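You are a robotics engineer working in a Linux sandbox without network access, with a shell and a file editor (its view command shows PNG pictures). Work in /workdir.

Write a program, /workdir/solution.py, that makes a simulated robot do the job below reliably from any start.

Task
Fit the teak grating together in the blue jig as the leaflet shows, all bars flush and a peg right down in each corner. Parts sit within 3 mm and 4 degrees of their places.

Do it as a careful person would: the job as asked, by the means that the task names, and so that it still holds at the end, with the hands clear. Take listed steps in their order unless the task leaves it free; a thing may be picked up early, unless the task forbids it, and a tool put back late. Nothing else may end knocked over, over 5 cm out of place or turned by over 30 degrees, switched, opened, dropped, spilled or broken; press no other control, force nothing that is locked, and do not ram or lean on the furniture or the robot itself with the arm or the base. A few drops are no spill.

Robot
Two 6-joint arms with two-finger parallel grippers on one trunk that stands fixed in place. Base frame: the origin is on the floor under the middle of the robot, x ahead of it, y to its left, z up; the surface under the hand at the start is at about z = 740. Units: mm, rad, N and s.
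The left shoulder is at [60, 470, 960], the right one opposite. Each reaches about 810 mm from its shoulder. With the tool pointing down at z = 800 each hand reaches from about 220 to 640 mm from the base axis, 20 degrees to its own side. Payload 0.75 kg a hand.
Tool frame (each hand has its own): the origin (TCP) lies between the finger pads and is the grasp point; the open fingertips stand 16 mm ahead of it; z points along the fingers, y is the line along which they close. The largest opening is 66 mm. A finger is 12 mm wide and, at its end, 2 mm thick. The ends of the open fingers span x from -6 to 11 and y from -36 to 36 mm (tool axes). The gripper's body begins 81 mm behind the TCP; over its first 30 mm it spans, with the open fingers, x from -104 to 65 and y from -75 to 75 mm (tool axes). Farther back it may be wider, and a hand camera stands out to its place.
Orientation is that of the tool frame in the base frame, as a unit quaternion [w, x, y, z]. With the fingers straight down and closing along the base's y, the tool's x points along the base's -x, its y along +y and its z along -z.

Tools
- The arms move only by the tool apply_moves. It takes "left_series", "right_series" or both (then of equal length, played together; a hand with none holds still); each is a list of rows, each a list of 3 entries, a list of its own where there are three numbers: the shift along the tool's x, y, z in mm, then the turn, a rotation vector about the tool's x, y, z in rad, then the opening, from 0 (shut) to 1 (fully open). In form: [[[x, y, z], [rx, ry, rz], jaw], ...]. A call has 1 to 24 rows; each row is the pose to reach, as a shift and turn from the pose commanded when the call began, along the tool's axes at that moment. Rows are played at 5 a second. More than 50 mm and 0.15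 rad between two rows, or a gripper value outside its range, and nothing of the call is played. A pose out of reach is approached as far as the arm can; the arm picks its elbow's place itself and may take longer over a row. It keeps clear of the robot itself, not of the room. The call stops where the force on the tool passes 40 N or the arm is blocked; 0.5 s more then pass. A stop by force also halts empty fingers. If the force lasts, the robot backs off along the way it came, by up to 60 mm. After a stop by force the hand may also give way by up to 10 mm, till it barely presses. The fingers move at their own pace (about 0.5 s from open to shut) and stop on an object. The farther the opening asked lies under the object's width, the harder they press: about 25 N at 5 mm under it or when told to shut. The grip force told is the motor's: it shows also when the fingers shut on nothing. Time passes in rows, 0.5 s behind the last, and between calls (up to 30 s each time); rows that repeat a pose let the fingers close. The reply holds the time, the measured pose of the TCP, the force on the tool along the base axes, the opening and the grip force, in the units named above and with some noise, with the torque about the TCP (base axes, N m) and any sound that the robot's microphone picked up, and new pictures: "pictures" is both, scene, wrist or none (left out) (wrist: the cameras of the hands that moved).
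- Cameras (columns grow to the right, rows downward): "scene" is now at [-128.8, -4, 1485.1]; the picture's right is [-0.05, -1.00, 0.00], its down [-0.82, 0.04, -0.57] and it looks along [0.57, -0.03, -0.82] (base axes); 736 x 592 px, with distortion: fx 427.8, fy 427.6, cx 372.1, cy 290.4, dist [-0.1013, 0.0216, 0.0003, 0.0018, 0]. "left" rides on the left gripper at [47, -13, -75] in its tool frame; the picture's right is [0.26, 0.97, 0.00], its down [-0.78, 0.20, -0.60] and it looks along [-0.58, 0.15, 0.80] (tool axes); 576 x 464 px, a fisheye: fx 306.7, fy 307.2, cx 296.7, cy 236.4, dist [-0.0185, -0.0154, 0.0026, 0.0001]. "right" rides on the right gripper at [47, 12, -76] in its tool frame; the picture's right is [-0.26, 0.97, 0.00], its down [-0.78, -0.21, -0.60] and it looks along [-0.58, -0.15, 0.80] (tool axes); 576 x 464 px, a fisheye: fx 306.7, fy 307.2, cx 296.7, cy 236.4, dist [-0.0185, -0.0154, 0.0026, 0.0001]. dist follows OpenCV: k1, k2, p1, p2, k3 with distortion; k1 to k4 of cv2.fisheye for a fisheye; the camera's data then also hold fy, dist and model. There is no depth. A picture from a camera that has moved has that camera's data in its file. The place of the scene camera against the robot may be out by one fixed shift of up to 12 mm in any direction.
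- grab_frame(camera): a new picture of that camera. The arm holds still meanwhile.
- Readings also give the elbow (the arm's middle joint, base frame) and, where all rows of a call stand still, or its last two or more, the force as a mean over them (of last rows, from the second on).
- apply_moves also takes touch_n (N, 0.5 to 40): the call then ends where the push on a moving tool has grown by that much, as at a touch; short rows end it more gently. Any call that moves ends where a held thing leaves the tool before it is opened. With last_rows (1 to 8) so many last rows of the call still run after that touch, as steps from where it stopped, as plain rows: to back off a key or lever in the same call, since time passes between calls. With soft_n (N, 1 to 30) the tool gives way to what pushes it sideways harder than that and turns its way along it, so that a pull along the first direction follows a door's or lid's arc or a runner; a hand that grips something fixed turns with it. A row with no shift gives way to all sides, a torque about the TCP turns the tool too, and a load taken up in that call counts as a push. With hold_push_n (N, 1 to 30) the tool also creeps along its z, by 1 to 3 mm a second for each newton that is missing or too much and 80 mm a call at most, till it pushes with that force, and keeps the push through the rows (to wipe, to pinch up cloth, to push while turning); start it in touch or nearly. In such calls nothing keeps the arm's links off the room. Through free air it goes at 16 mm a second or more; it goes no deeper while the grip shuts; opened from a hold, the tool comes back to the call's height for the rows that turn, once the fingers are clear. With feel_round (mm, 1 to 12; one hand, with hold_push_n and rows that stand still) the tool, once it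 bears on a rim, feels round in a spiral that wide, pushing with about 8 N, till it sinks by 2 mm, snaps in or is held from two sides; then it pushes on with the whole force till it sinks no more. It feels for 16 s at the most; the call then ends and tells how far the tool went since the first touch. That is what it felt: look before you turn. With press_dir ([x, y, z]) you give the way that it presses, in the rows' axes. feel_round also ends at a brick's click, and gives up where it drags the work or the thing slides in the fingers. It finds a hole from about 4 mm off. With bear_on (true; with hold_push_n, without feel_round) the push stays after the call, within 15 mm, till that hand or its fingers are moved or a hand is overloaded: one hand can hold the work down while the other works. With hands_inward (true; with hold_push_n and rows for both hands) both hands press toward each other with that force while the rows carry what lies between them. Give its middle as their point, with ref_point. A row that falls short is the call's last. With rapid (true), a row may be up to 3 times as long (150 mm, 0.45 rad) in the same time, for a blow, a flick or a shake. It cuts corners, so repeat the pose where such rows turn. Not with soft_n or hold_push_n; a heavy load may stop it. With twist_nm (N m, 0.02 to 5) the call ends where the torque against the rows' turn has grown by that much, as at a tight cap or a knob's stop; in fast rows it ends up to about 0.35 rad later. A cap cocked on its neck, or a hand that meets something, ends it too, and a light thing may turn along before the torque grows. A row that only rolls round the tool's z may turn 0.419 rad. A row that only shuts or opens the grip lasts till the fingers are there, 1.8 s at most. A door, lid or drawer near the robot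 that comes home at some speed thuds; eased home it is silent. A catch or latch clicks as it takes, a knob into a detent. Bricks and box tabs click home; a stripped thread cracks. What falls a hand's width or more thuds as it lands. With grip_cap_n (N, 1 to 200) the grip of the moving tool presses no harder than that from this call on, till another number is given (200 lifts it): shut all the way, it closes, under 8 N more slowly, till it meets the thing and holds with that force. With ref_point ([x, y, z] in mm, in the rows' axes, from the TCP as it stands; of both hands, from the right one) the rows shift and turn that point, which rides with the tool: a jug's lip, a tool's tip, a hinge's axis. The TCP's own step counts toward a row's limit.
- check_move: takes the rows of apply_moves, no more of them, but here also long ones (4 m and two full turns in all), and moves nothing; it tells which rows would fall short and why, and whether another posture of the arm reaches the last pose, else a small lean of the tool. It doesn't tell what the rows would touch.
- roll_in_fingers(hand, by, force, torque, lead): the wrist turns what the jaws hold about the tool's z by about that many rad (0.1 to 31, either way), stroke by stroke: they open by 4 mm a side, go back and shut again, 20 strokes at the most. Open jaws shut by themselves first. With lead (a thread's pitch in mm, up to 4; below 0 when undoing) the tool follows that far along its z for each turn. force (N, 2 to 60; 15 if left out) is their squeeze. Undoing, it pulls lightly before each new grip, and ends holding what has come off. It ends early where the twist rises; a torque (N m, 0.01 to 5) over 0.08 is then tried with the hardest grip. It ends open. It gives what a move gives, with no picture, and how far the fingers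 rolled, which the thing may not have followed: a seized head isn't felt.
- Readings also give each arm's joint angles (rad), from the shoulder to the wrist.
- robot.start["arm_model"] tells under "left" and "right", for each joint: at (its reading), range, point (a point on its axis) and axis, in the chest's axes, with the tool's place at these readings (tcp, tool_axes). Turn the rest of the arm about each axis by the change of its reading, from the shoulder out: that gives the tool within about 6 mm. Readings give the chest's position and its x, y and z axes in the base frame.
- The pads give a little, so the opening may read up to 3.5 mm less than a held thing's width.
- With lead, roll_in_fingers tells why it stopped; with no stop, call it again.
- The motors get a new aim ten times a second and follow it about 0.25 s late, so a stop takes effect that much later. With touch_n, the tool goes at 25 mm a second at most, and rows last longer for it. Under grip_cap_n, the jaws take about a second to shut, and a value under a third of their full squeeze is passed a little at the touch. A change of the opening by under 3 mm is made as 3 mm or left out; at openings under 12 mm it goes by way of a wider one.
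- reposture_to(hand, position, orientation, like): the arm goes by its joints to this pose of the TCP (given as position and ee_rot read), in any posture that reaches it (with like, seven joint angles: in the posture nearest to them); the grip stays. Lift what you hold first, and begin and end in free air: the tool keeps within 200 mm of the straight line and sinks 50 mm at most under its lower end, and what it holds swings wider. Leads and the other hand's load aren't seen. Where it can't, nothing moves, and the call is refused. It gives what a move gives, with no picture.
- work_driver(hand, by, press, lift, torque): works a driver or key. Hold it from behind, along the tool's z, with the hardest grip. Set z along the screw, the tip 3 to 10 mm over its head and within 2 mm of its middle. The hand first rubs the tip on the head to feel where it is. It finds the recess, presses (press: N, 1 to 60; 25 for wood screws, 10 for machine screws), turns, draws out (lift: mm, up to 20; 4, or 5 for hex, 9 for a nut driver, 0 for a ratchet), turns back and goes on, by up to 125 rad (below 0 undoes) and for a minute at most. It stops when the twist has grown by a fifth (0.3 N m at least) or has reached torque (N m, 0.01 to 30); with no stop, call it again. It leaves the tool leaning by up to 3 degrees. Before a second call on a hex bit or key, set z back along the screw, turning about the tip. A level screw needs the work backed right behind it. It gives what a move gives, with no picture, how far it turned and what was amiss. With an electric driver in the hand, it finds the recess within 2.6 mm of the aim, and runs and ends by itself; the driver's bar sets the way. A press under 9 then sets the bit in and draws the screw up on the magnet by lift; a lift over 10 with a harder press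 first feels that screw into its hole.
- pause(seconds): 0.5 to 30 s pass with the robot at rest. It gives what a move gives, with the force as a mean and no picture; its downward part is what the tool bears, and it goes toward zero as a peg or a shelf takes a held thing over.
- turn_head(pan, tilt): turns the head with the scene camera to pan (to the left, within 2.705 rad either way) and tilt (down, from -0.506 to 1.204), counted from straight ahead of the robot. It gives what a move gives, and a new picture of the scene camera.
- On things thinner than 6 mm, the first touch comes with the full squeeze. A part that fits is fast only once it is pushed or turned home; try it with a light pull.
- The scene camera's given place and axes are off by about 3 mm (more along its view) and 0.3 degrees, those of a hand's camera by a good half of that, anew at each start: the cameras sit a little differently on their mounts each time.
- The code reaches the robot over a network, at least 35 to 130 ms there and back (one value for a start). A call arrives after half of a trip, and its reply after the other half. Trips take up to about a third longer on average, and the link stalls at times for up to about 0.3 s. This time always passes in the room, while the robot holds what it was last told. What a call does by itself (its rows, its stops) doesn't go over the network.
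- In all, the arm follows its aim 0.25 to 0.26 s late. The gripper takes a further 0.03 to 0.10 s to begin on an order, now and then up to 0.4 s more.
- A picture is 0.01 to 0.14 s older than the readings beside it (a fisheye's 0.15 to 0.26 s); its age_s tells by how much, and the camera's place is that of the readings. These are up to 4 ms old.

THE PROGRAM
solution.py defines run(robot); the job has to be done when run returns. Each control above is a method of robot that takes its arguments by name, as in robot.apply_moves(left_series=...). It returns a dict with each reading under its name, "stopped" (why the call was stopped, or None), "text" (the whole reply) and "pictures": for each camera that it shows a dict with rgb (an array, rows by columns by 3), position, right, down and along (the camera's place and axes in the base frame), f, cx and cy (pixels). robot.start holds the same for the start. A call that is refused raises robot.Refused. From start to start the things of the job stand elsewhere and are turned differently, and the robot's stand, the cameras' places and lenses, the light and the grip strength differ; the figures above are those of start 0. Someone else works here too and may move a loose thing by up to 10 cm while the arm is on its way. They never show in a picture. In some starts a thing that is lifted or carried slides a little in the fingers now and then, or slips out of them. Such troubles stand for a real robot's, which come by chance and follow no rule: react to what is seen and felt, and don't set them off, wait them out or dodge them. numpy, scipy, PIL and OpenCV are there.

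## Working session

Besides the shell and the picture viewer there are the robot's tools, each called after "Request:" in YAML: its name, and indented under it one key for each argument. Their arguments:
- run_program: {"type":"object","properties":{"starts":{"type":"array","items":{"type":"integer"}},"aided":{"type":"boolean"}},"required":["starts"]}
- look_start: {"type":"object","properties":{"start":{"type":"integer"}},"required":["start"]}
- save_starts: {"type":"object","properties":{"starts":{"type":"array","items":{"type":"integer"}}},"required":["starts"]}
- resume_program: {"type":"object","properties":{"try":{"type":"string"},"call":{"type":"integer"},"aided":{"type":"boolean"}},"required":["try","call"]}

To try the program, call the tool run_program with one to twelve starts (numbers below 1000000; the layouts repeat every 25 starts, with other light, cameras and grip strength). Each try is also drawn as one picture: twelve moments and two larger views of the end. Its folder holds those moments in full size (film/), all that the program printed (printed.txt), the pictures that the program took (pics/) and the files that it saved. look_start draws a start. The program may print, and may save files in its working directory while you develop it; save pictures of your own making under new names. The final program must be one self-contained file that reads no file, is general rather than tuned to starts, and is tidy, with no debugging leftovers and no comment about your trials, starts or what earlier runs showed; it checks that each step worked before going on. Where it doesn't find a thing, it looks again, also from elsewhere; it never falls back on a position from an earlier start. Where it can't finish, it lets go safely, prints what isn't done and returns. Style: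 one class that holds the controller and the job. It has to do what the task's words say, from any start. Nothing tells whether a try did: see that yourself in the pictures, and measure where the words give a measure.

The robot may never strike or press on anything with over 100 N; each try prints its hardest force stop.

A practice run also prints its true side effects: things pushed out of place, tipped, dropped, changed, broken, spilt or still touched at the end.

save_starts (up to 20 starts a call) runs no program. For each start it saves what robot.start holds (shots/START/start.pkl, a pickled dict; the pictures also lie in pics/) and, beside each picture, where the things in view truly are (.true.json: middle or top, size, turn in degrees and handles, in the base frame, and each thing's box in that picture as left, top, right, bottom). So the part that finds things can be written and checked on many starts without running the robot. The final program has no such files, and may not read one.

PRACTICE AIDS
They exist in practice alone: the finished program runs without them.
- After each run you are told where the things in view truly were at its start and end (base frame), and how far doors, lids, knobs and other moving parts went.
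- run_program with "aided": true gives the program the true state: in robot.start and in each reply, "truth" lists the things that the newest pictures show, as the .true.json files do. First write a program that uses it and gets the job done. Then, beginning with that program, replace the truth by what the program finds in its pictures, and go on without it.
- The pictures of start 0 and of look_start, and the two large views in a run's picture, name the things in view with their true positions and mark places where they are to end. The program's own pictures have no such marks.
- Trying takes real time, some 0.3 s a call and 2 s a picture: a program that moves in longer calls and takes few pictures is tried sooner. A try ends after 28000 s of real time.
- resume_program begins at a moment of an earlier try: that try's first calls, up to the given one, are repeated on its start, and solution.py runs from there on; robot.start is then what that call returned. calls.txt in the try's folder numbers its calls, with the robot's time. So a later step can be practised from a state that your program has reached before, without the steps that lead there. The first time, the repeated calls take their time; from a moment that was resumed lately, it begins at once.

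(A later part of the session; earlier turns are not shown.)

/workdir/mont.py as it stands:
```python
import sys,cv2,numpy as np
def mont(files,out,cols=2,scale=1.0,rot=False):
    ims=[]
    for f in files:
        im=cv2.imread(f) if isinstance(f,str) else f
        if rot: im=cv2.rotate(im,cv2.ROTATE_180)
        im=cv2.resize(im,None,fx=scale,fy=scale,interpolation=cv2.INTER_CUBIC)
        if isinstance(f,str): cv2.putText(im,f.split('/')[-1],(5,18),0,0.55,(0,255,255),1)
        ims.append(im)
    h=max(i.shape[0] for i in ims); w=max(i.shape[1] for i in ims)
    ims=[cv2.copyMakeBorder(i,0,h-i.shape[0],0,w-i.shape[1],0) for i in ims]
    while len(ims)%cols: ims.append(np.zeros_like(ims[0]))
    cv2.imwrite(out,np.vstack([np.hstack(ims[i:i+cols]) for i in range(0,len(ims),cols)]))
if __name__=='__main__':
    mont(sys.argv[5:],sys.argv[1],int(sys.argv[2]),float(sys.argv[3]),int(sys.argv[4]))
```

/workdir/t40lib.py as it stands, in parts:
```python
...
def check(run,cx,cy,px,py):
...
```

View /workdir/v/m1.jpg

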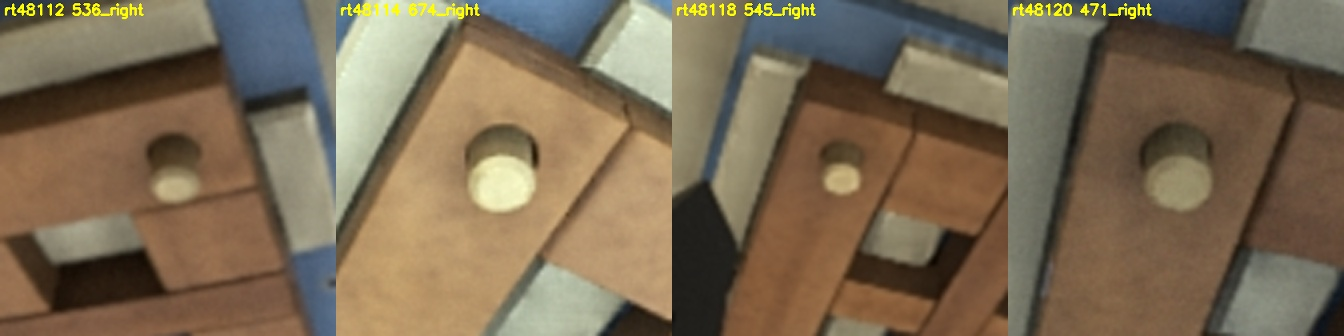

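Request:
run_program:
  starts: [48124,48125,48126,48127,48128,48129,48130,48131,48132,48133,48134,48135]

```text
start 48124: the program ran to its end; ended at 2340 s after 697 calls; force stops 0; side effects: none; picture: runs/044_start48124/film.png
truly, at the start (base frame, mm): long frame rail middle [495.0, 282.0, 750.0], turned -3.0 degrees; long bearer middle [547.0, 157.0, 750.0], turned -6.0 degrees; long bearer middle [450.0, 447.0, 750.0], turned 9.0 degrees; long frame rail middle [465.0, 217.0, 750.0], turned 0.0 degrees; short frame rail middle [399.0, -359.0, 750.0], turned -89.0 degrees; cross slat middle [345.0, -376.0, 750.0], turned -88.0 degrees; cross slat middle [451.0, -384.0, 750.0], turned -86.0 degrees; cross slat middle [674.0, -344.0, 750.0], turned -88.0 degrees; cross slat middle [507.0, -351.0, 750.0], turned -88.0 degrees; short frame rail middle [599.0, -367.0, 750.0], turned -75.0 degrees; oak peg middle [355.0, 90.0, 755.0], turned 50.0 degrees; oak peg middle [390.0, -26.0, 755.0], turned 125.0 degrees; oak peg middle [318.0, -53.0, 755.0], turned 2.0 degrees; oak peg middle [304.0, -201.0, 755.0], turned 112.0 degrees
truly, at the end (base frame, mm): long frame rail middle [596.0, -60.0, 762.0], turned -90.0 degrees; long bearer middle [540.0, -60.0, 762.0], turned -90.0 degrees; long bearer middle [490.0, -60.0, 762.0], turned -90.0 degrees; long frame rail middle [434.0, -60.0, 762.0], turned -90.0 degrees; short frame rail middle [515.0, 71.0, 762.0], turned 0.0 degrees; cross slat middle [515.0, -85.0, 762.0], turned 0.0 degrees; cross slat middle [515.0, 15.0, 762.0], turned 180.0 degrees; cross slat middle [515.0, -135.0, 762.0], turned 180.0 degrees; cross slat middle [515.0, -35.0, 762.0], turned 0.0 degrees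; short frame rail middle [515.0, -191.0, 762.0], turned 0.0 degrees; oak peg middle [434.0, 71.0, 767.0], turned 60.0 degrees; oak peg middle [596.0, -191.0, 767.0], turned 105.0 degrees; oak peg middle [434.0, -191.0, 767.0], turned 155.0 degrees
Part 4: it is not where it was
Part 6: it slipped out of the fingers
Part 6: it does not lie as it was put
Part 6: it does not lie as it was put
Part 6: it does not lie as it was put
Part 6: it does not lie as it was put
Part 6: it does not lie as it was put
Part 6: it does not lie as it was put
Part 6: it does not lie as it was put
The grating is together.

start 48125: the program ran to its end; ended at 1066 s after 420 calls; force stops 0; side effects: none; picture: runs/044_start48125/film.png
truly, at the start (base frame, mm): long frame rail middle [544.0, 458.0, 750.0], turned 178.0 degrees; long bearer middle [620.0, 349.0, 750.0], turned 20.0 degrees; long bearer middle [367.0, 254.0, 750.0], turned 80.0 degrees; long frame rail middle [566.0, 219.0, 750.0], turned 5.0 degrees; short frame rail middle [406.0, -381.0, 750.0], turned -91.0 degrees; cross slat middle [330.0, -278.0, 750.0], turned -89.0 degrees; cross slat middle [462.0, -420.0, 750.0], turned -93.0 degrees; cross slat middle [514.0, -415.0, 750.0], turned -90.0 degrees; cross slat middle [752.0, -430.0, 750.0], turned -46.0 degrees; short frame rail middle [573.0, -386.0, 750.0], turned -85.0 degrees; oak peg middle [348.0, 15.0, 755.0], turned -90.0 degrees; oak peg middle [381.0, -53.0, 755.0], turned -30.0 degrees; oak peg middle [326.0, -124.0, 755.0], turned 51.0 degrees; oak peg middle [486.0, -279.0, 755.0], turned 47.0 degrees; grating leaflet middle [776.0, -81.0, 873.0], turned -83.0 degrees
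truly, at the end (base frame, mm): long frame rail middle [596.0, -60.0, 762.0], turned 90.0 degrees; long bearer middle [490.0, -60.0, 762.0], turned -90.0 degrees; long bearer middle [540.0, -60.0, 762.0], turned 90.0 degrees; long frame rail middle [434.0, -60.0, 762.0], turned -90.0 degrees; short frame rail middle [515.0, 71.0, 762.0], turned 0.0 degrees; cross slat middle [515.0, -85.0, 762.0], turned 0.0 degrees; cross slat middle [515.0, -35.0, 762.0], turned -180.0 degrees; cross slat middle [515.0, 15.0, 762.0], turned -180.0 degrees; cross slat middle [515.0, -135.0, 762.0], turned 0.0 degrees; short frame rail middle [515.0, -191.0, 762.0], turned -180.0 degrees; oak peg middle [597.0, -191.0, 767.0], turned -124.0 degrees; oak peg middle [434.0, 70.0, 767.0], turned -12.0 degrees; oak peg middle [596.0, 71.0, 767.0], turned 99.0 degrees; oak peg middle [434.0, -191.0, 767.0], turned 55.0 degrees
The grating is together.

start 48126: the program ran to its end; ended at 1121 s after 404 calls; force stops 0; side effects: none; picture: runs/044_start48126/film.png
truly, at the start (base frame, mm): long frame rail middle [448.0, 233.0, 750.0], turned 1.0 degrees; long bearer middle [495.0, 97.0, 750.0], turned 4.0 degrees; long bearer middle [525.0, 356.0, 750.0], turned 32.0 degrees; long frame rail middle [445.0, 177.0, 750.0], turned -2.0 degrees; short frame rail middle [379.0, -463.0, 750.0], turned -96.0 degrees; cross slat middle [277.0, -472.0, 750.0], turned -80.0 degrees; cross slat middle [464.0, -442.0, 750.0], turned 75.0 degrees; cross slat middle [626.0, -448.0, 750.0], turned -88.0 degrees; cross slat middle [577.0, -469.0, 750.0], turned 85.0 degrees; short frame rail middle [685.0, -346.0, 750.0], turned 97.0 degrees; oak peg middle [283.0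, 28.0, 755.0], turned 175.0 degrees; oak peg middle [334.0, -57.0, 745.0], turned -90.0 degrees; oak peg middle [258.0, -52.0, 755.0], turned 150.0 degrees; oak peg middle [324.0, -239.0, 755.0], turned -44.0 degrees
truly, at the end (base frame, mm): long frame rail middle [546.0, -110.0, 762.0], turned -90.0 degrees; long bearer middle [490.0, -110.0, 762.0], turned -90.0 degrees; long bearer middle [440.0, -110.0, 762.0], turned -90.0 degrees; long frame rail middle [384.0, -110.0, 762.0], turned -90.0 degrees; short frame rail middle [464.0, 21.0, 762.0], turned -180.0 degrees; cross slat middle [465.0, -185.0, 762.0], turned 180.0 degrees; cross slat middle [465.0, -35.0, 762.0], turned 0.0 degrees; cross slat middle [465.0, -135.0, 762.0], turned 0.0 degrees; cross slat middle [465.0, -85.0, 762.0], turned 0.0 degrees; short frame rail middle [464.0, -241.0, 762.0], turned 0.0 degrees; oak peg middle [546.0, -242.0, 767.0], turned 132.0 degrees; oak peg middle [383.0, -242.0, 767.0], turned -144.0 degrees; oak peg middle [383.0, 21.0, 767.0], turned -88.0 degrees
The grating is together.

start 48127: the program ran to its end; ended at 1465 s after 531 calls; force stops 0; side effects: none; picture: runs/044_start48127/film.png
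truly, at the start (base frame, mm): long frame rail middle [584.0, 338.0, 750.0], turned -5.0 degrees; long bearer middle [527.0, 207.0, 750.0], turned -5.0 degrees; long bearer middle [581.0, 469.0, 750.0], turned -13.0 degrees; long frame rail middle [550.0, 280.0, 750.0], turned 0.0 degrees; short frame rail middle [438.0, -300.0, 750.0], turned -89.0 degrees; cross slat middle [377.0, -147.0, 750.0], turned 94.0 degrees; cross slat middle [520.0, -304.0, 750.0], turned 84.0 degrees; cross slat middle [375.0, -439.0, 750.0], turned 88.0 degrees; cross slat middle [718.0, -204.0, 750.0], turned 105.0 degrees; short frame rail middle [602.0, -357.0, 750.0], turned -102.0 degrees; oak peg middle [434.0, 115.0, 755.0], turned -166.0 degrees; oak peg middle [371.0, -4.0, 755.0], turned -138.0 degrees; oak peg middle [430.0, -117.0, 755.0], turned -39.0 degrees; oak peg middle [415.0, -174.0, 755.0], turned -52.0 degrees
truly, at the end (base frame, mm): long frame rail middle [646.0, -10.0, 762.0], turned -90.0 degrees; long bearer middle [540.0, -10.0, 762.0], turned -90.0 degrees; long bearer middle [590.0, -10.0, 762.0], turned -90.0 degrees; long frame rail middle [484.0, -10.0, 762.0], turned -90.0 degrees; short frame rail middle [565.0, -141.0, 762.0], turned -180.0 degrees; cross slat middle [565.0, 65.0, 762.0], turned -180.0 degrees; cross slat middle [565.0, 15.0, 762.0], turned 0.0 degrees; cross slat middle [565.0, -35.0, 762.0], turned 0.0 degrees; cross slat middle [565.0, -85.0, 762.0], turned 0.0 degrees; short frame rail middle [564.0, 121.0, 762.0], turned 180.0 degrees; oak peg middle [483.0, 121.0, 767.0], turned -159.0 degrees; oak peg middle [646.0, 121.0, 767.0], turned -77.0 degrees; oak peg middle [646.0, -141.0, 767.0], turned -101.0 degrees
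Part 5: it slipped out of the fingers
Part 5: the fingers did not shut on it
Part 10: no grip could take it, so it was slid aside
Part 10: no grip could take it, so it was slid aside
The grating is together.

start 48128: the program ran to its end; ended at 1267 s after 507 calls; force stops 0; side effects: none; picture: runs/044_start48128/film.png
truly, at the start (base frame, mm): long frame rail middle [457.0, 453.0, 750.0], turned 1.0 degrees; long bearer middle [546.0, 146.0, 750.0], turned -1.0 degrees; long bearer middle [511.0, 350.0, 750.0], turned 5.0 degrees; long frame rail middle [566.0, 265.0, 750.0], turned -174.0 degrees; short frame rail middle [389.0, -354.0, 750.0], turned -87.0 degrees; cross slat middle [314.0, -240.0, 750.0], turned 87.0 degrees; cross slat middle [460.0, -419.0, 750.0], turned -100.0 degrees; cross slat middle [573.0, -408.0, 750.0], turned -76.0 degrees; cross slat middle [569.0, -267.0, 750.0], turned 177.0 degrees; short frame rail middle [709.0, -373.0, 750.0], turned -91.0 degrees; oak peg middle [359.0, 120.0, 755.0], turned -103.0 degrees; oak peg middle [331.0, 118.0, 755.0], turned -148.0 degrees; oak peg middle [306.0, -83.0, 755.0], turned 89.0 degrees; oak peg middle [384.0, -128.0, 755.0], turned 78.0 degrees
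truly, at the end (base frame, mm): long frame rail middle [434.0, -60.0, 762.0], turned -90.0 degrees; long bearer middle [540.0, -60.0, 762.0], turned -90.0 degrees; long bearer middle [490.0, -60.0, 762.0], turned -90.0 degrees; long frame rail middle [596.0, -60.0, 762.0], turned 90.0 degrees; short frame rail middle [514.0, 71.0, 762.0], turned 0.0 degrees; cross slat middle [515.0, -135.0, 762.0], turned 180.0 degrees; cross slat middle [515.0, -85.0, 762.0], turned -180.0 degrees; cross slat middle [515.0, 15.0, 762.0], turned 0.0 degrees; cross slat middle [515.0, -35.0, 762.0], turned -180.0 degrees; short frame rail middle [514.0, -191.0, 762.0], turned -180.0 degrees; oak peg middle [434.0, 72.0, 767.0], turned -129.0 degrees; oak peg middle [595.0, -191.0, 767.0], turned 65.0 degrees
Part 1: it is not where it was
The grating is together.

start 48129: the program ran to its end; ended at 1376 s after 556 calls; force stops 0; side effects: none; picture: runs/044_start48129/film.png
truly, at the start (base frame, mm): long frame rail middle [681.0, 466.0, 750.0], turned 162.0 degrees; long bearer middle [549.0, 215.0, 750.0], turned -1.0 degrees; long bearer middle [591.0, 176.0, 750.0], turned 178.0 degrees; long frame rail middle [510.0, 276.0, 750.0], turned -4.0 degrees; short frame rail middle [452.0, -360.0, 750.0], turned -88.0 degrees; cross slat middle [401.0, -241.0, 750.0], turned -88.0 degrees; cross slat middle [522.0, -313.0, 750.0], turned -85.0 degrees; cross slat middle [743.0, -321.0, 750.0], turned -87.0 degrees; cross slat middle [641.0, -387.0, 750.0], turned -98.0 degrees; short frame rail middle [579.0, -415.0, 750.0], turned -85.0 degrees; oak peg middle [372.0, 129.0, 755.0], turned -129.0 degrees; oak peg middle [444.0, 9.0, 755.0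], turned 6.0 degrees; oak peg middle [358.0, 43.0, 755.0], turned -168.0 degrees; oak peg middle [369.0, -15.0, 755.0], turned 159.0 degrees
truly, at the end (base frame, mm): long frame rail middle [646.0, -10.0, 762.0], turned 90.0 degrees; long bearer middle [540.0, -10.0, 762.0], turned -90.0 degrees; long bearer middle [590.0, -10.0, 762.0], turned 90.0 degrees; long frame rail middle [484.0, -10.0, 762.0], turned -90.0 degrees; short frame rail middle [565.0, -141.0, 762.0], turned -180.0 degrees; cross slat middle [565.0, 65.0, 762.0], turned 0.0 degrees; cross slat middle [565.0, 15.0, 762.0], turned -180.0 degrees; cross slat middle [565.0, -85.0, 762.0], turned 180.0 degrees; cross slat middle [565.0, -35.0, 762.0], turned -180.0 degrees; short frame rail middle [565.0, 121.0, 762.0], turned -180.0 degrees; oak peg middle [646.0, -141.0, 767.0], turned -169.0 degrees; oak peg middle [645.0, 122.0, 767.0], turned 49.0 degrees; oak peg middle [483.0, 121.0, 767.0], turned -175.0 degrees
Part 7: it is not where it was
Part 10: no grip could take it, so it was slid aside
The grating is together.

start 48130: the program ran to its end; ended at 1185 s after 464 calls; force stops 0; side effects: none; picture: runs/044_start48130/film.png
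truly, at the start (base frame, mm): long frame rail middle [506.0, 384.0, 750.0], turned 0.0 degrees; long bearer middle [568.0, 249.0, 750.0], turned -169.0 degrees; long bearer middle [554.0, 474.0, 750.0], turned -19.0 degrees; long frame rail middle [499.0, 327.0, 750.0], turned 0.0 degrees; short frame rail middle [398.0, -297.0, 750.0], turned -93.0 degrees; cross slat middle [343.0, -243.0, 750.0], turned -95.0 degrees; cross slat middle [457.0, -261.0, 750.0], turned -90.0 degrees; cross slat middle [555.0, -371.0, 750.0], turned -73.0 degrees; cross slat middle [580.0, -228.0, 750.0], turned 8.0 degrees; short frame rail middle [654.0, -391.0, 750.0], turned -81.0 degrees; oak peg middle [358.0, 149.0, 755.0], turned 42.0 degrees; oak peg middle [328.0, 78.0, 755.0], turned 13.0 degrees; oak peg middle [304.0, 127.0, 755.0], turned 162.0 degrees; oak peg middle [375.0, -33.0, 755.0], turned 128.0 degrees
truly, at the end (base frame, mm): long frame rail middle [434.0, 40.0, 762.0], turned -90.0 degrees; long bearer middle [540.0, 40.0, 762.0], turned 90.0 degrees; long bearer middle [490.0, 40.0, 762.0], turned -90.0 degrees; long frame rail middle [596.0, 40.0, 762.0], turned 90.0 degrees; short frame rail middle [514.0, 171.0, 762.0], turned 0.0 degrees; cross slat middle [515.0, 65.0, 762.0], turned 0.0 degrees; cross slat middle [515.0, 15.0, 762.0], turned 180.0 degrees; cross slat middle [515.0, -35.0, 762.0], turned 0.0 degrees; cross slat middle [515.0, 115.0, 762.0], turned 180.0 degrees; short frame rail middle [514.0, -91.0, 762.0], turned -180.0 degrees; oak peg middle [596.0, 171.0, 767.0], turned 61.0 degrees; oak peg middle [433.0, 171.0, 767.0], turned 32.0 degrees; oak peg middle [595.0, -92.0, 767.0], turned 118.0 degrees; oak peg middle [433.0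, -91.0, 767.0], turned 119.0 degrees
Part 9: it is not where it was
The grating is together.

start 48131: the program ran to its end; ended at 1099 s after 414 calls; force stops 0; side effects: none; picture: runs/044_start48131/film.png
truly, at the start (base frame, mm): long frame rail middle [457.0, 444.0, 750.0], turned 0.0 degrees; long bearer middle [503.0, 305.0, 750.0], turned 5.0 degrees; long bearer middle [519.0, 540.0, 750.0], turned -11.0 degrees; long frame rail middle [470.0, 371.0, 750.0], turned -2.0 degrees; short frame rail middle [360.0, -343.0, 750.0], turned -130.0 degrees; cross slat middle [260.0, -81.0, 750.0], turned -88.0 degrees; cross slat middle [533.0, -215.0, 750.0], turned -95.0 degrees; cross slat middle [480.0, -251.0, 750.0], turned -95.0 degrees; cross slat middle [592.0, -259.0, 750.0], turned -101.0 degrees; short frame rail middle [667.0, -315.0, 750.0], turned -93.0 degrees; oak peg middle [318.0, 260.0, 755.0], turned 162.0 degrees; oak peg middle [268.0, 222.0, 755.0], turned -133.0 degrees; oak peg middle [317.0, 73.0, 755.0], turned 11.0 degrees; oak peg middle [343.0, 18.0, 755.0], turned -15.0 degrees
truly, at the end (base frame, mm): long frame rail middle [384.0, 90.0, 762.0], turned -90.0 degrees; long bearer middle [440.0, 90.0, 762.0], turned -90.0 degrees; long bearer middle [490.0, 90.0, 762.0], turned -90.0 degrees; long frame rail middle [546.0, 90.0, 762.0], turned -90.0 degrees; short frame rail middle [464.0, 221.0, 762.0], turned -180.0 degrees; cross slat middle [465.0, 165.0, 762.0], turned 0.0 degrees; cross slat middle [465.0, 65.0, 762.0], turned 180.0 degrees; cross slat middle [465.0, 15.0, 762.0], turned 180.0 degrees; cross slat middle [465.0, 115.0, 762.0], turned 0.0 degrees; short frame rail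 middle [466.0, -41.0, 762.0], turned -180.0 degrees; oak peg middle [383.0, 221.0, 767.0], turned -154.0 degrees; oak peg middle [385.0, -41.0, 767.0], turned -55.0 degrees; oak peg middle [546.0, 221.0, 767.0], turned 44.0 degrees; oak peg middle [546.0, -41.0, 767.0], turned 38.0 degrees
The grating is together.

start 48132: the program ran to its end; ended at 1137 s after 422 calls; force stops 0; side effects: none; picture: runs/044_start48132/film.png
truly, at the start (base frame, mm): long frame rail middle [526.0, 340.0, 750.0], turned -2.0 degrees; long bearer middle [597.0, 202.0, 750.0], turned 1.0 degrees; long bearer middle [593.0, 446.0, 750.0], turned 176.0 degrees; long frame rail middle [657.0, 264.0, 750.0], turned 0.0 degrees; short frame rail middle [451.0, -298.0, 750.0], turned -92.0 degrees; cross slat middle [374.0, -237.0, 750.0], turned -107.0 degrees; cross slat middle [507.0, -366.0, 750.0], turned -95.0 degrees; cross slat middle [562.0, -309.0, 750.0], turned -88.0 degrees; cross slat middle [700.0, -292.0, 750.0], turned -77.0 degrees; short frame rail middle [611.0, -377.0, 750.0], turned -88.0 degrees; oak peg middle [423.0, 216.0, 755.0], turned -3.0 degrees; oak peg middle [444.0, 72.0, 755.0], turned 119.0 degrees; oak peg middle [374.0, -13.0, 755.0], turned 148.0 degrees; oak peg middle [350.0, -89.0, 755.0], turned 93.0 degrees
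truly, at the end (base frame, mm): long frame rail middle [646.0, -10.0, 762.0], turned -90.0 degrees; long bearer middle [540.0, -10.0, 762.0], turned -90.0 degrees; long bearer middle [590.0, -10.0, 762.0], turned 90.0 degrees; long frame rail middle [484.0, -10.0, 762.0], turned -90.0 degrees; short frame rail middle [564.0, 121.0, 762.0], turned 0.0 degrees; cross slat middle [565.0, -35.0, 762.0], turned 0.0 degrees; cross slat middle [565.0, 65.0, 762.0], turned 0.0 degrees; cross slat middle [565.0, 15.0, 762.0], turned 180.0 degrees; cross slat middle [565.0, -85.0, 762.0], turned 180.0 degrees; short frame rail middle [565.0, -141.0, 762.0], turned 180.0 degrees; oak peg middle [483.0, 122.0, 767.0], turned -16.0 degrees; oak peg middle [646.0, -142.0, 767.0], turned 165.0 degrees; oak peg middle [645.0, 121.0, 767.0], turned 124.0 degrees
Part 4: it is not where it was
The grating is together.

start 48133: the program ran to its end; ended at 9972 s after 4583 calls; force stops 0; side effects: none; picture: runs/044_start48133/film.png
truly, at the start (base frame, mm): long frame rail middle [505.0, 439.0, 750.0], turned 0.0 degrees; long bearer middle [574.0, 297.0, 750.0], turned -6.0 degrees; long bearer middle [497.0, 518.0, 750.0], turned -177.0 degrees; long frame rail middle [560.0, 384.0, 750.0], turned -1.0 degrees; short frame rail middle [466.0, -255.0, 750.0], turned -89.0 degrees; cross slat middle [397.0, -168.0, 750.0], turned 88.0 degrees; cross slat middle [508.0, -230.0, 750.0], turned -90.0 degrees; cross slat middle [570.0, -289.0, 750.0], turned -88.0 degrees; cross slat middle [735.0, -257.0, 750.0], turned 89.0 degrees; short frame rail middle [642.0, -207.0, 750.0], turned -107.0 degrees; oak peg middle [425.0, 185.0, 755.0], turned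 -155.0 degrees; oak peg middle [349.0, 181.0, 755.0], turned -148.0 degrees; oak peg middle [338.0, 96.0, 755.0], turned 95.0 degrees; oak peg middle [364.0, -27.0, 755.0], turned 131.0 degrees
truly, at the end (base frame, mm): long frame rail middle [646.0, 90.0, 762.0], turned 90.0 degrees; long bearer middle [590.0, 90.0, 762.0], turned -90.0 degrees; long bearer middle [540.0, 90.0, 762.0], turned 90.0 degrees; long frame rail middle [484.0, 90.0, 762.0], turned -90.0 degrees; short frame rail middle [566.0, -41.0, 762.0], turned 0.0 degrees; cross slat middle [565.0, 115.0, 762.0], turned 180.0 degrees; cross slat middle [565.0, 165.0, 762.0], turned 0.0 degrees; cross slat middle [565.0, 65.0, 762.0], turned 0.0 degrees; cross slat middle [565.0, 15.0, 762.0], turned 0.0 degrees; short frame rail middle [565.0, 221.0, 762.0], turned 0.0 degrees; oak peg middle [423.0, 187.0, 745.0], turned 170.0 degrees; oak peg middle [815.0, -64.0, 745.0], turned 7.0 degrees; oak peg middle [646.0, -41.0, 767.0], turned -153.0 degrees; oak peg middle [646.0, 221.0, 767.0], turned 168.0 degrees
Part 10: no grip could take it, so it was slid aside
Part 12: it does not lie as it was put
Part 12: it would not go down
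Part 12: it would not go down
Part 12: it would not go down
Part 12: it would not go down
Part 12: it would not go down
Part 12: it would not go down
Part 12: it sits badly in the hand
Part 12: it would not go down
Part 12: it sits badly in the hand
Part 12: it would not go down
Part 12: it does not lie as it was put
Part 12: it would not go down
Part 12: it would not go down
Part 12: it would not go down
Part 12: it would not go down
Part 12: it would not go down
Part 12: it would not go down
Part 12: it would not go down
Part 12: it would not go down
Part 12: it would not go down
Part 12: it would not go down
Part 12: it would not go down
Part 12: it would not go down
Part 12: it would not go down
Part 12: it would not go down
Part 12: it sits badly in the hand
Part 12: it does not lie as it was put
Part 12: it sits badly in the hand
Part 12: it would not go down
Part 12: it would not go down
Part 12: it would not go down
Not fitted: peg, peg, peg

start 48134: the program ran to its end; ended at 1137 s after 429 calls; force stops 0; side effects: none; picture: runs/044_start48134/film.png
truly, at the start (base frame, mm): long frame rail middle [499.0, 414.0, 750.0], turned 0.0 degrees; long bearer middle [457.0, 251.0, 750.0], turned -4.0 degrees; long bearer middle [522.0, 554.0, 750.0], turned -150.0 degrees; long frame rail middle [455.0, 330.0, 750.0], turned 0.0 degrees; short frame rail middle [401.0, -268.0, 750.0], turned -94.0 degrees; cross slat middle [323.0, -282.0, 750.0], turned -97.0 degrees; cross slat middle [452.0, -294.0, 750.0], turned -93.0 degrees; cross slat middle [495.0, -246.0, 750.0], turned 88.0 degrees; cross slat middle [692.0, -337.0, 750.0], turned 107.0 degrees; short frame rail middle [588.0, -243.0, 750.0], turned -77.0 degrees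; oak peg middle [303.0, 183.0, 755.0], turned -48.0 degrees; oak peg middle [307.0, 148.0, 755.0], turned 71.0 degrees; oak peg middle [310.0, 10.0, 755.0], turned -42.0 degrees; oak peg middle [309.0, 39.0, 755.0], turned -140.0 degrees
truly, at the end (base frame, mm): long frame rail middle [434.0, 40.0, 762.0], turned -90.0 degrees; long bearer middle [490.0, 40.0, 762.0], turned -90.0 degrees; long bearer middle [540.0, 40.0, 762.0], turned 90.0 degrees; long frame rail middle [596.0, 40.0, 762.0], turned 90.0 degrees; short frame rail middle [515.0, 171.0, 762.0], turned 0.0 degrees; cross slat middle [515.0, 15.0, 762.0], turned 0.0 degrees; cross slat middle [515.0, 65.0, 762.0], turned 0.0 degrees; cross slat middle [515.0, 115.0, 762.0], turned 180.0 degrees; cross slat middle [515.0, -35.0, 762.0], turned -180.0 degrees; short frame rail middle [514.0, -91.0, 762.0], turned -180.0 degrees; oak peg middle [433.0, -91.0, 767.0], turned -102.0 degrees; oak peg middle [596.0, -91.0, 767.0], turned 34.0 degrees; oak peg middle [595.0, 171.0, 767.0], turned -15.0 degrees; oak peg middle [434.0, 171.0, 767.0], turned -109.0 degrees
The grating is together.

start 48135: the program ran to its end; ended at 1131 s after 418 calls; force stops 0; side effects: none; picture: runs/044_start48135/film.png
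truly, at the start (base frame, mm): long frame rail middle [421.0, 243.0, 750.0], turned 3.0 degrees; long bearer middle [503.0, 105.0, 750.0], turned -4.0 degrees; long bearer middle [494.0, 323.0, 750.0], turned -12.0 degrees; long frame rail middle [459.0, 177.0, 750.0], turned 1.0 degrees; short frame rail middle [353.0, -532.0, 750.0], turned -87.0 degrees; cross slat middle [286.0, -445.0, 750.0], turned -90.0 degrees; cross slat middle [454.0, -490.0, 750.0], turned 88.0 degrees; cross slat middle [432.0, -342.0, 750.0], turned -167.0 degrees; cross slat middle [704.0, -355.0, 750.0], turned 19.0 degrees; short frame rail middle [583.0, -474.0, 750.0], turned 20.0 degrees; oak peg middle [266.0, -9.0, 755.0], turned 108.0 degrees; oak peg middle [271.0, -70.0, 755.0], turned 41.0 degrees; oak peg middle [321.0, -80.0, 755.0], turned 22.0 degrees; oak peg middle [327.0, -176.0, 745.0], turned -90.0 degrees
truly, at the end (base frame, mm): long frame rail middle [384.0, -110.0, 762.0], turned 90.0 degrees; long bearer middle [490.0, -110.0, 762.0], turned -90.0 degrees; long bearer middle [440.0, -110.0, 762.0], turned -90.0 degrees; long frame rail middle [546.0, -110.0, 762.0], turned -90.0 degrees; short frame rail middle [464.0, -241.0, 762.0], turned -180.0 degrees; cross slat middle [465.0, -185.0, 762.0], turned 0.0 degrees; cross slat middle [465.0, -135.0, 762.0], turned -180.0 degrees; cross slat middle [465.0, -35.0, 762.0], turned -180.0 degrees; cross slat middle [465.0, -85.0, 762.0], turned 0.0 degrees; short frame rail middle [464.0, 21.0, 762.0], turned 0.0 degrees; oak peg middle [545.0, -241.0, 767.0], turned 45.0 degrees; oak peg middle [383.0, 21.0, 767.0], turned 69.0 degrees; oak peg middle [383.0, -242.0, 767.0], turned 93.0 degrees
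The grating is together.
```

```bash
cd /workdir && python - <<'EOF'
from t40lib import *
for a in [('runs/039_start7301',465,-110,546,21),('runs/039_start7303',515,-60,596,71),('runs/039_start7304',565,-10,484,-141),('runs/039_start7307',565,-10,484,-141),('runs/039_start7311',515,-60,434,-191)]:
    try: check(*a)
    except ValueError: print('no view',a)
EOF
```

```text
runs/039_start7301 []
no view ('runs/039_start7301', 465, -110, 546, 21)
runs/039_start7303 [('/407_left', 767.0, 11, 18), ('/409_left', 766.8, 16, 18)]
runs/039_start7304 [('625_right', 767.0, 18, 20), ('626_right', 767.3, 15, 19), ('632_right', 766.7, 13, 14)]
runs/039_start7307 [('526_right', 767.0, 16, 20), ('527_right', 767.3, 14, 20), ('529_right', 767.3, 18, 18), ('533_right', 766.4, 15, 15)]
runs/039_start7311 [('497_right', 766.7, 21, 21), ('499_right', 767.7, 15, 20), ('501_right', 766.9, 18, 18), ('505_right', 766.7, 14, 17)]
```

```bash
cd /workdir && md5sum solution.py final_043.py && cat t40lib.py && ls runs | tail -15
```

```text
52f579441a4d68bcfb8d60214f86d7b3  solution.py
52f579441a4d68bcfb8d60214f86d7b3  final_043.py
import sys,glob,json,cv2,numpy as np
from core import *
from mont import mont
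def check(run,cx,cy,px,py):
    jig=thing('jig',shift(cx,cy,TABLE)@turn(2,np.pi/2))
    parts=[thing(k,jig.pose@p) for k,p in leaflet_steps()]
    bars=[p for p in parts if p.kind!='peg']
    peg=min((p for p in parts if p.kind=='peg'),key=lambda p:np.linalg.norm(p.pose[:2,3]-[px,py]))
    place=peg.pose.copy(); out=[]
    for f in sorted(glob.glob(run+'/pics/*t.png'))[-45:]:
        pic=json.load(open(f[:-4]+'.json')); pic['rgb']=cv2.imread(f)[...,::-1].copy()
        v=make_view(pic); g=v.pose
        d=np.linalg.norm(g[:3,3]-place[:3,3])
        if d>260 or g[2,3]<880: continue
        best=None
        for tilt in ((0,0),(.08,0),(-.08,0),(0,.08),(0,-.08)):
            v.pose=g@from_twist([0,0,0,*tilt,0])
            fit([v],[jig]+bars,[jig]+bars,[freedom(v,[15,15,15,.08,.08,.08])],(30,24,16,12,8,5,3,3))
            s=sum(i.met for i in [jig]+bars)/(1+sum(i.in_sight for i in [jig]+bars))
            if not best or s>best[0]: best=s,v.pose
            if s>.7: break
        v.pose=best[1]
        if best[0]<.6: continue
        peg.pose=place.copy()
        fit([v],[jig]+bars+[peg],[peg],[freedom(peg,[.4,.4,5,0,0,0],shift(*place[:3,3]))],(8,5,3,3))
        if peg.met>6 and agreement(peg)>.4:
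            out.append((f,round(peg.pose[2,3],1),peg.met,peg.in_sight,project(v,place[:3,3]+[0,0,10]),d))
    print(run,[(o[0][-13:-4],float(o[1]),o[2],o[3]) for o in out])
    o=min(out,key=lambda o:o[5]); im=cv2.imread(o[0]); u,w=o[4].astype(int)
    im=cv2.copyMakeBorder(im,60,60,60,60,0)[w:w+120,u:u+120]; im=cv2.resize(im,None,fx=3.5,fy=3.5,interpolation=cv2.INTER_CUBIC)
    cv2.putText(im,run[-7:]+' '+o[0][-13:-4],(5,18),0,.6,(0,255,255),2)
    return im
043_start48121
043_start48122
043_start48123
044_start48124
044_start48125
044_start48126
044_start48127
044_start48128
044_start48129
044_start48130
044_start48131
044_start48132
044_start48133
044_start48134
044_start48135
```

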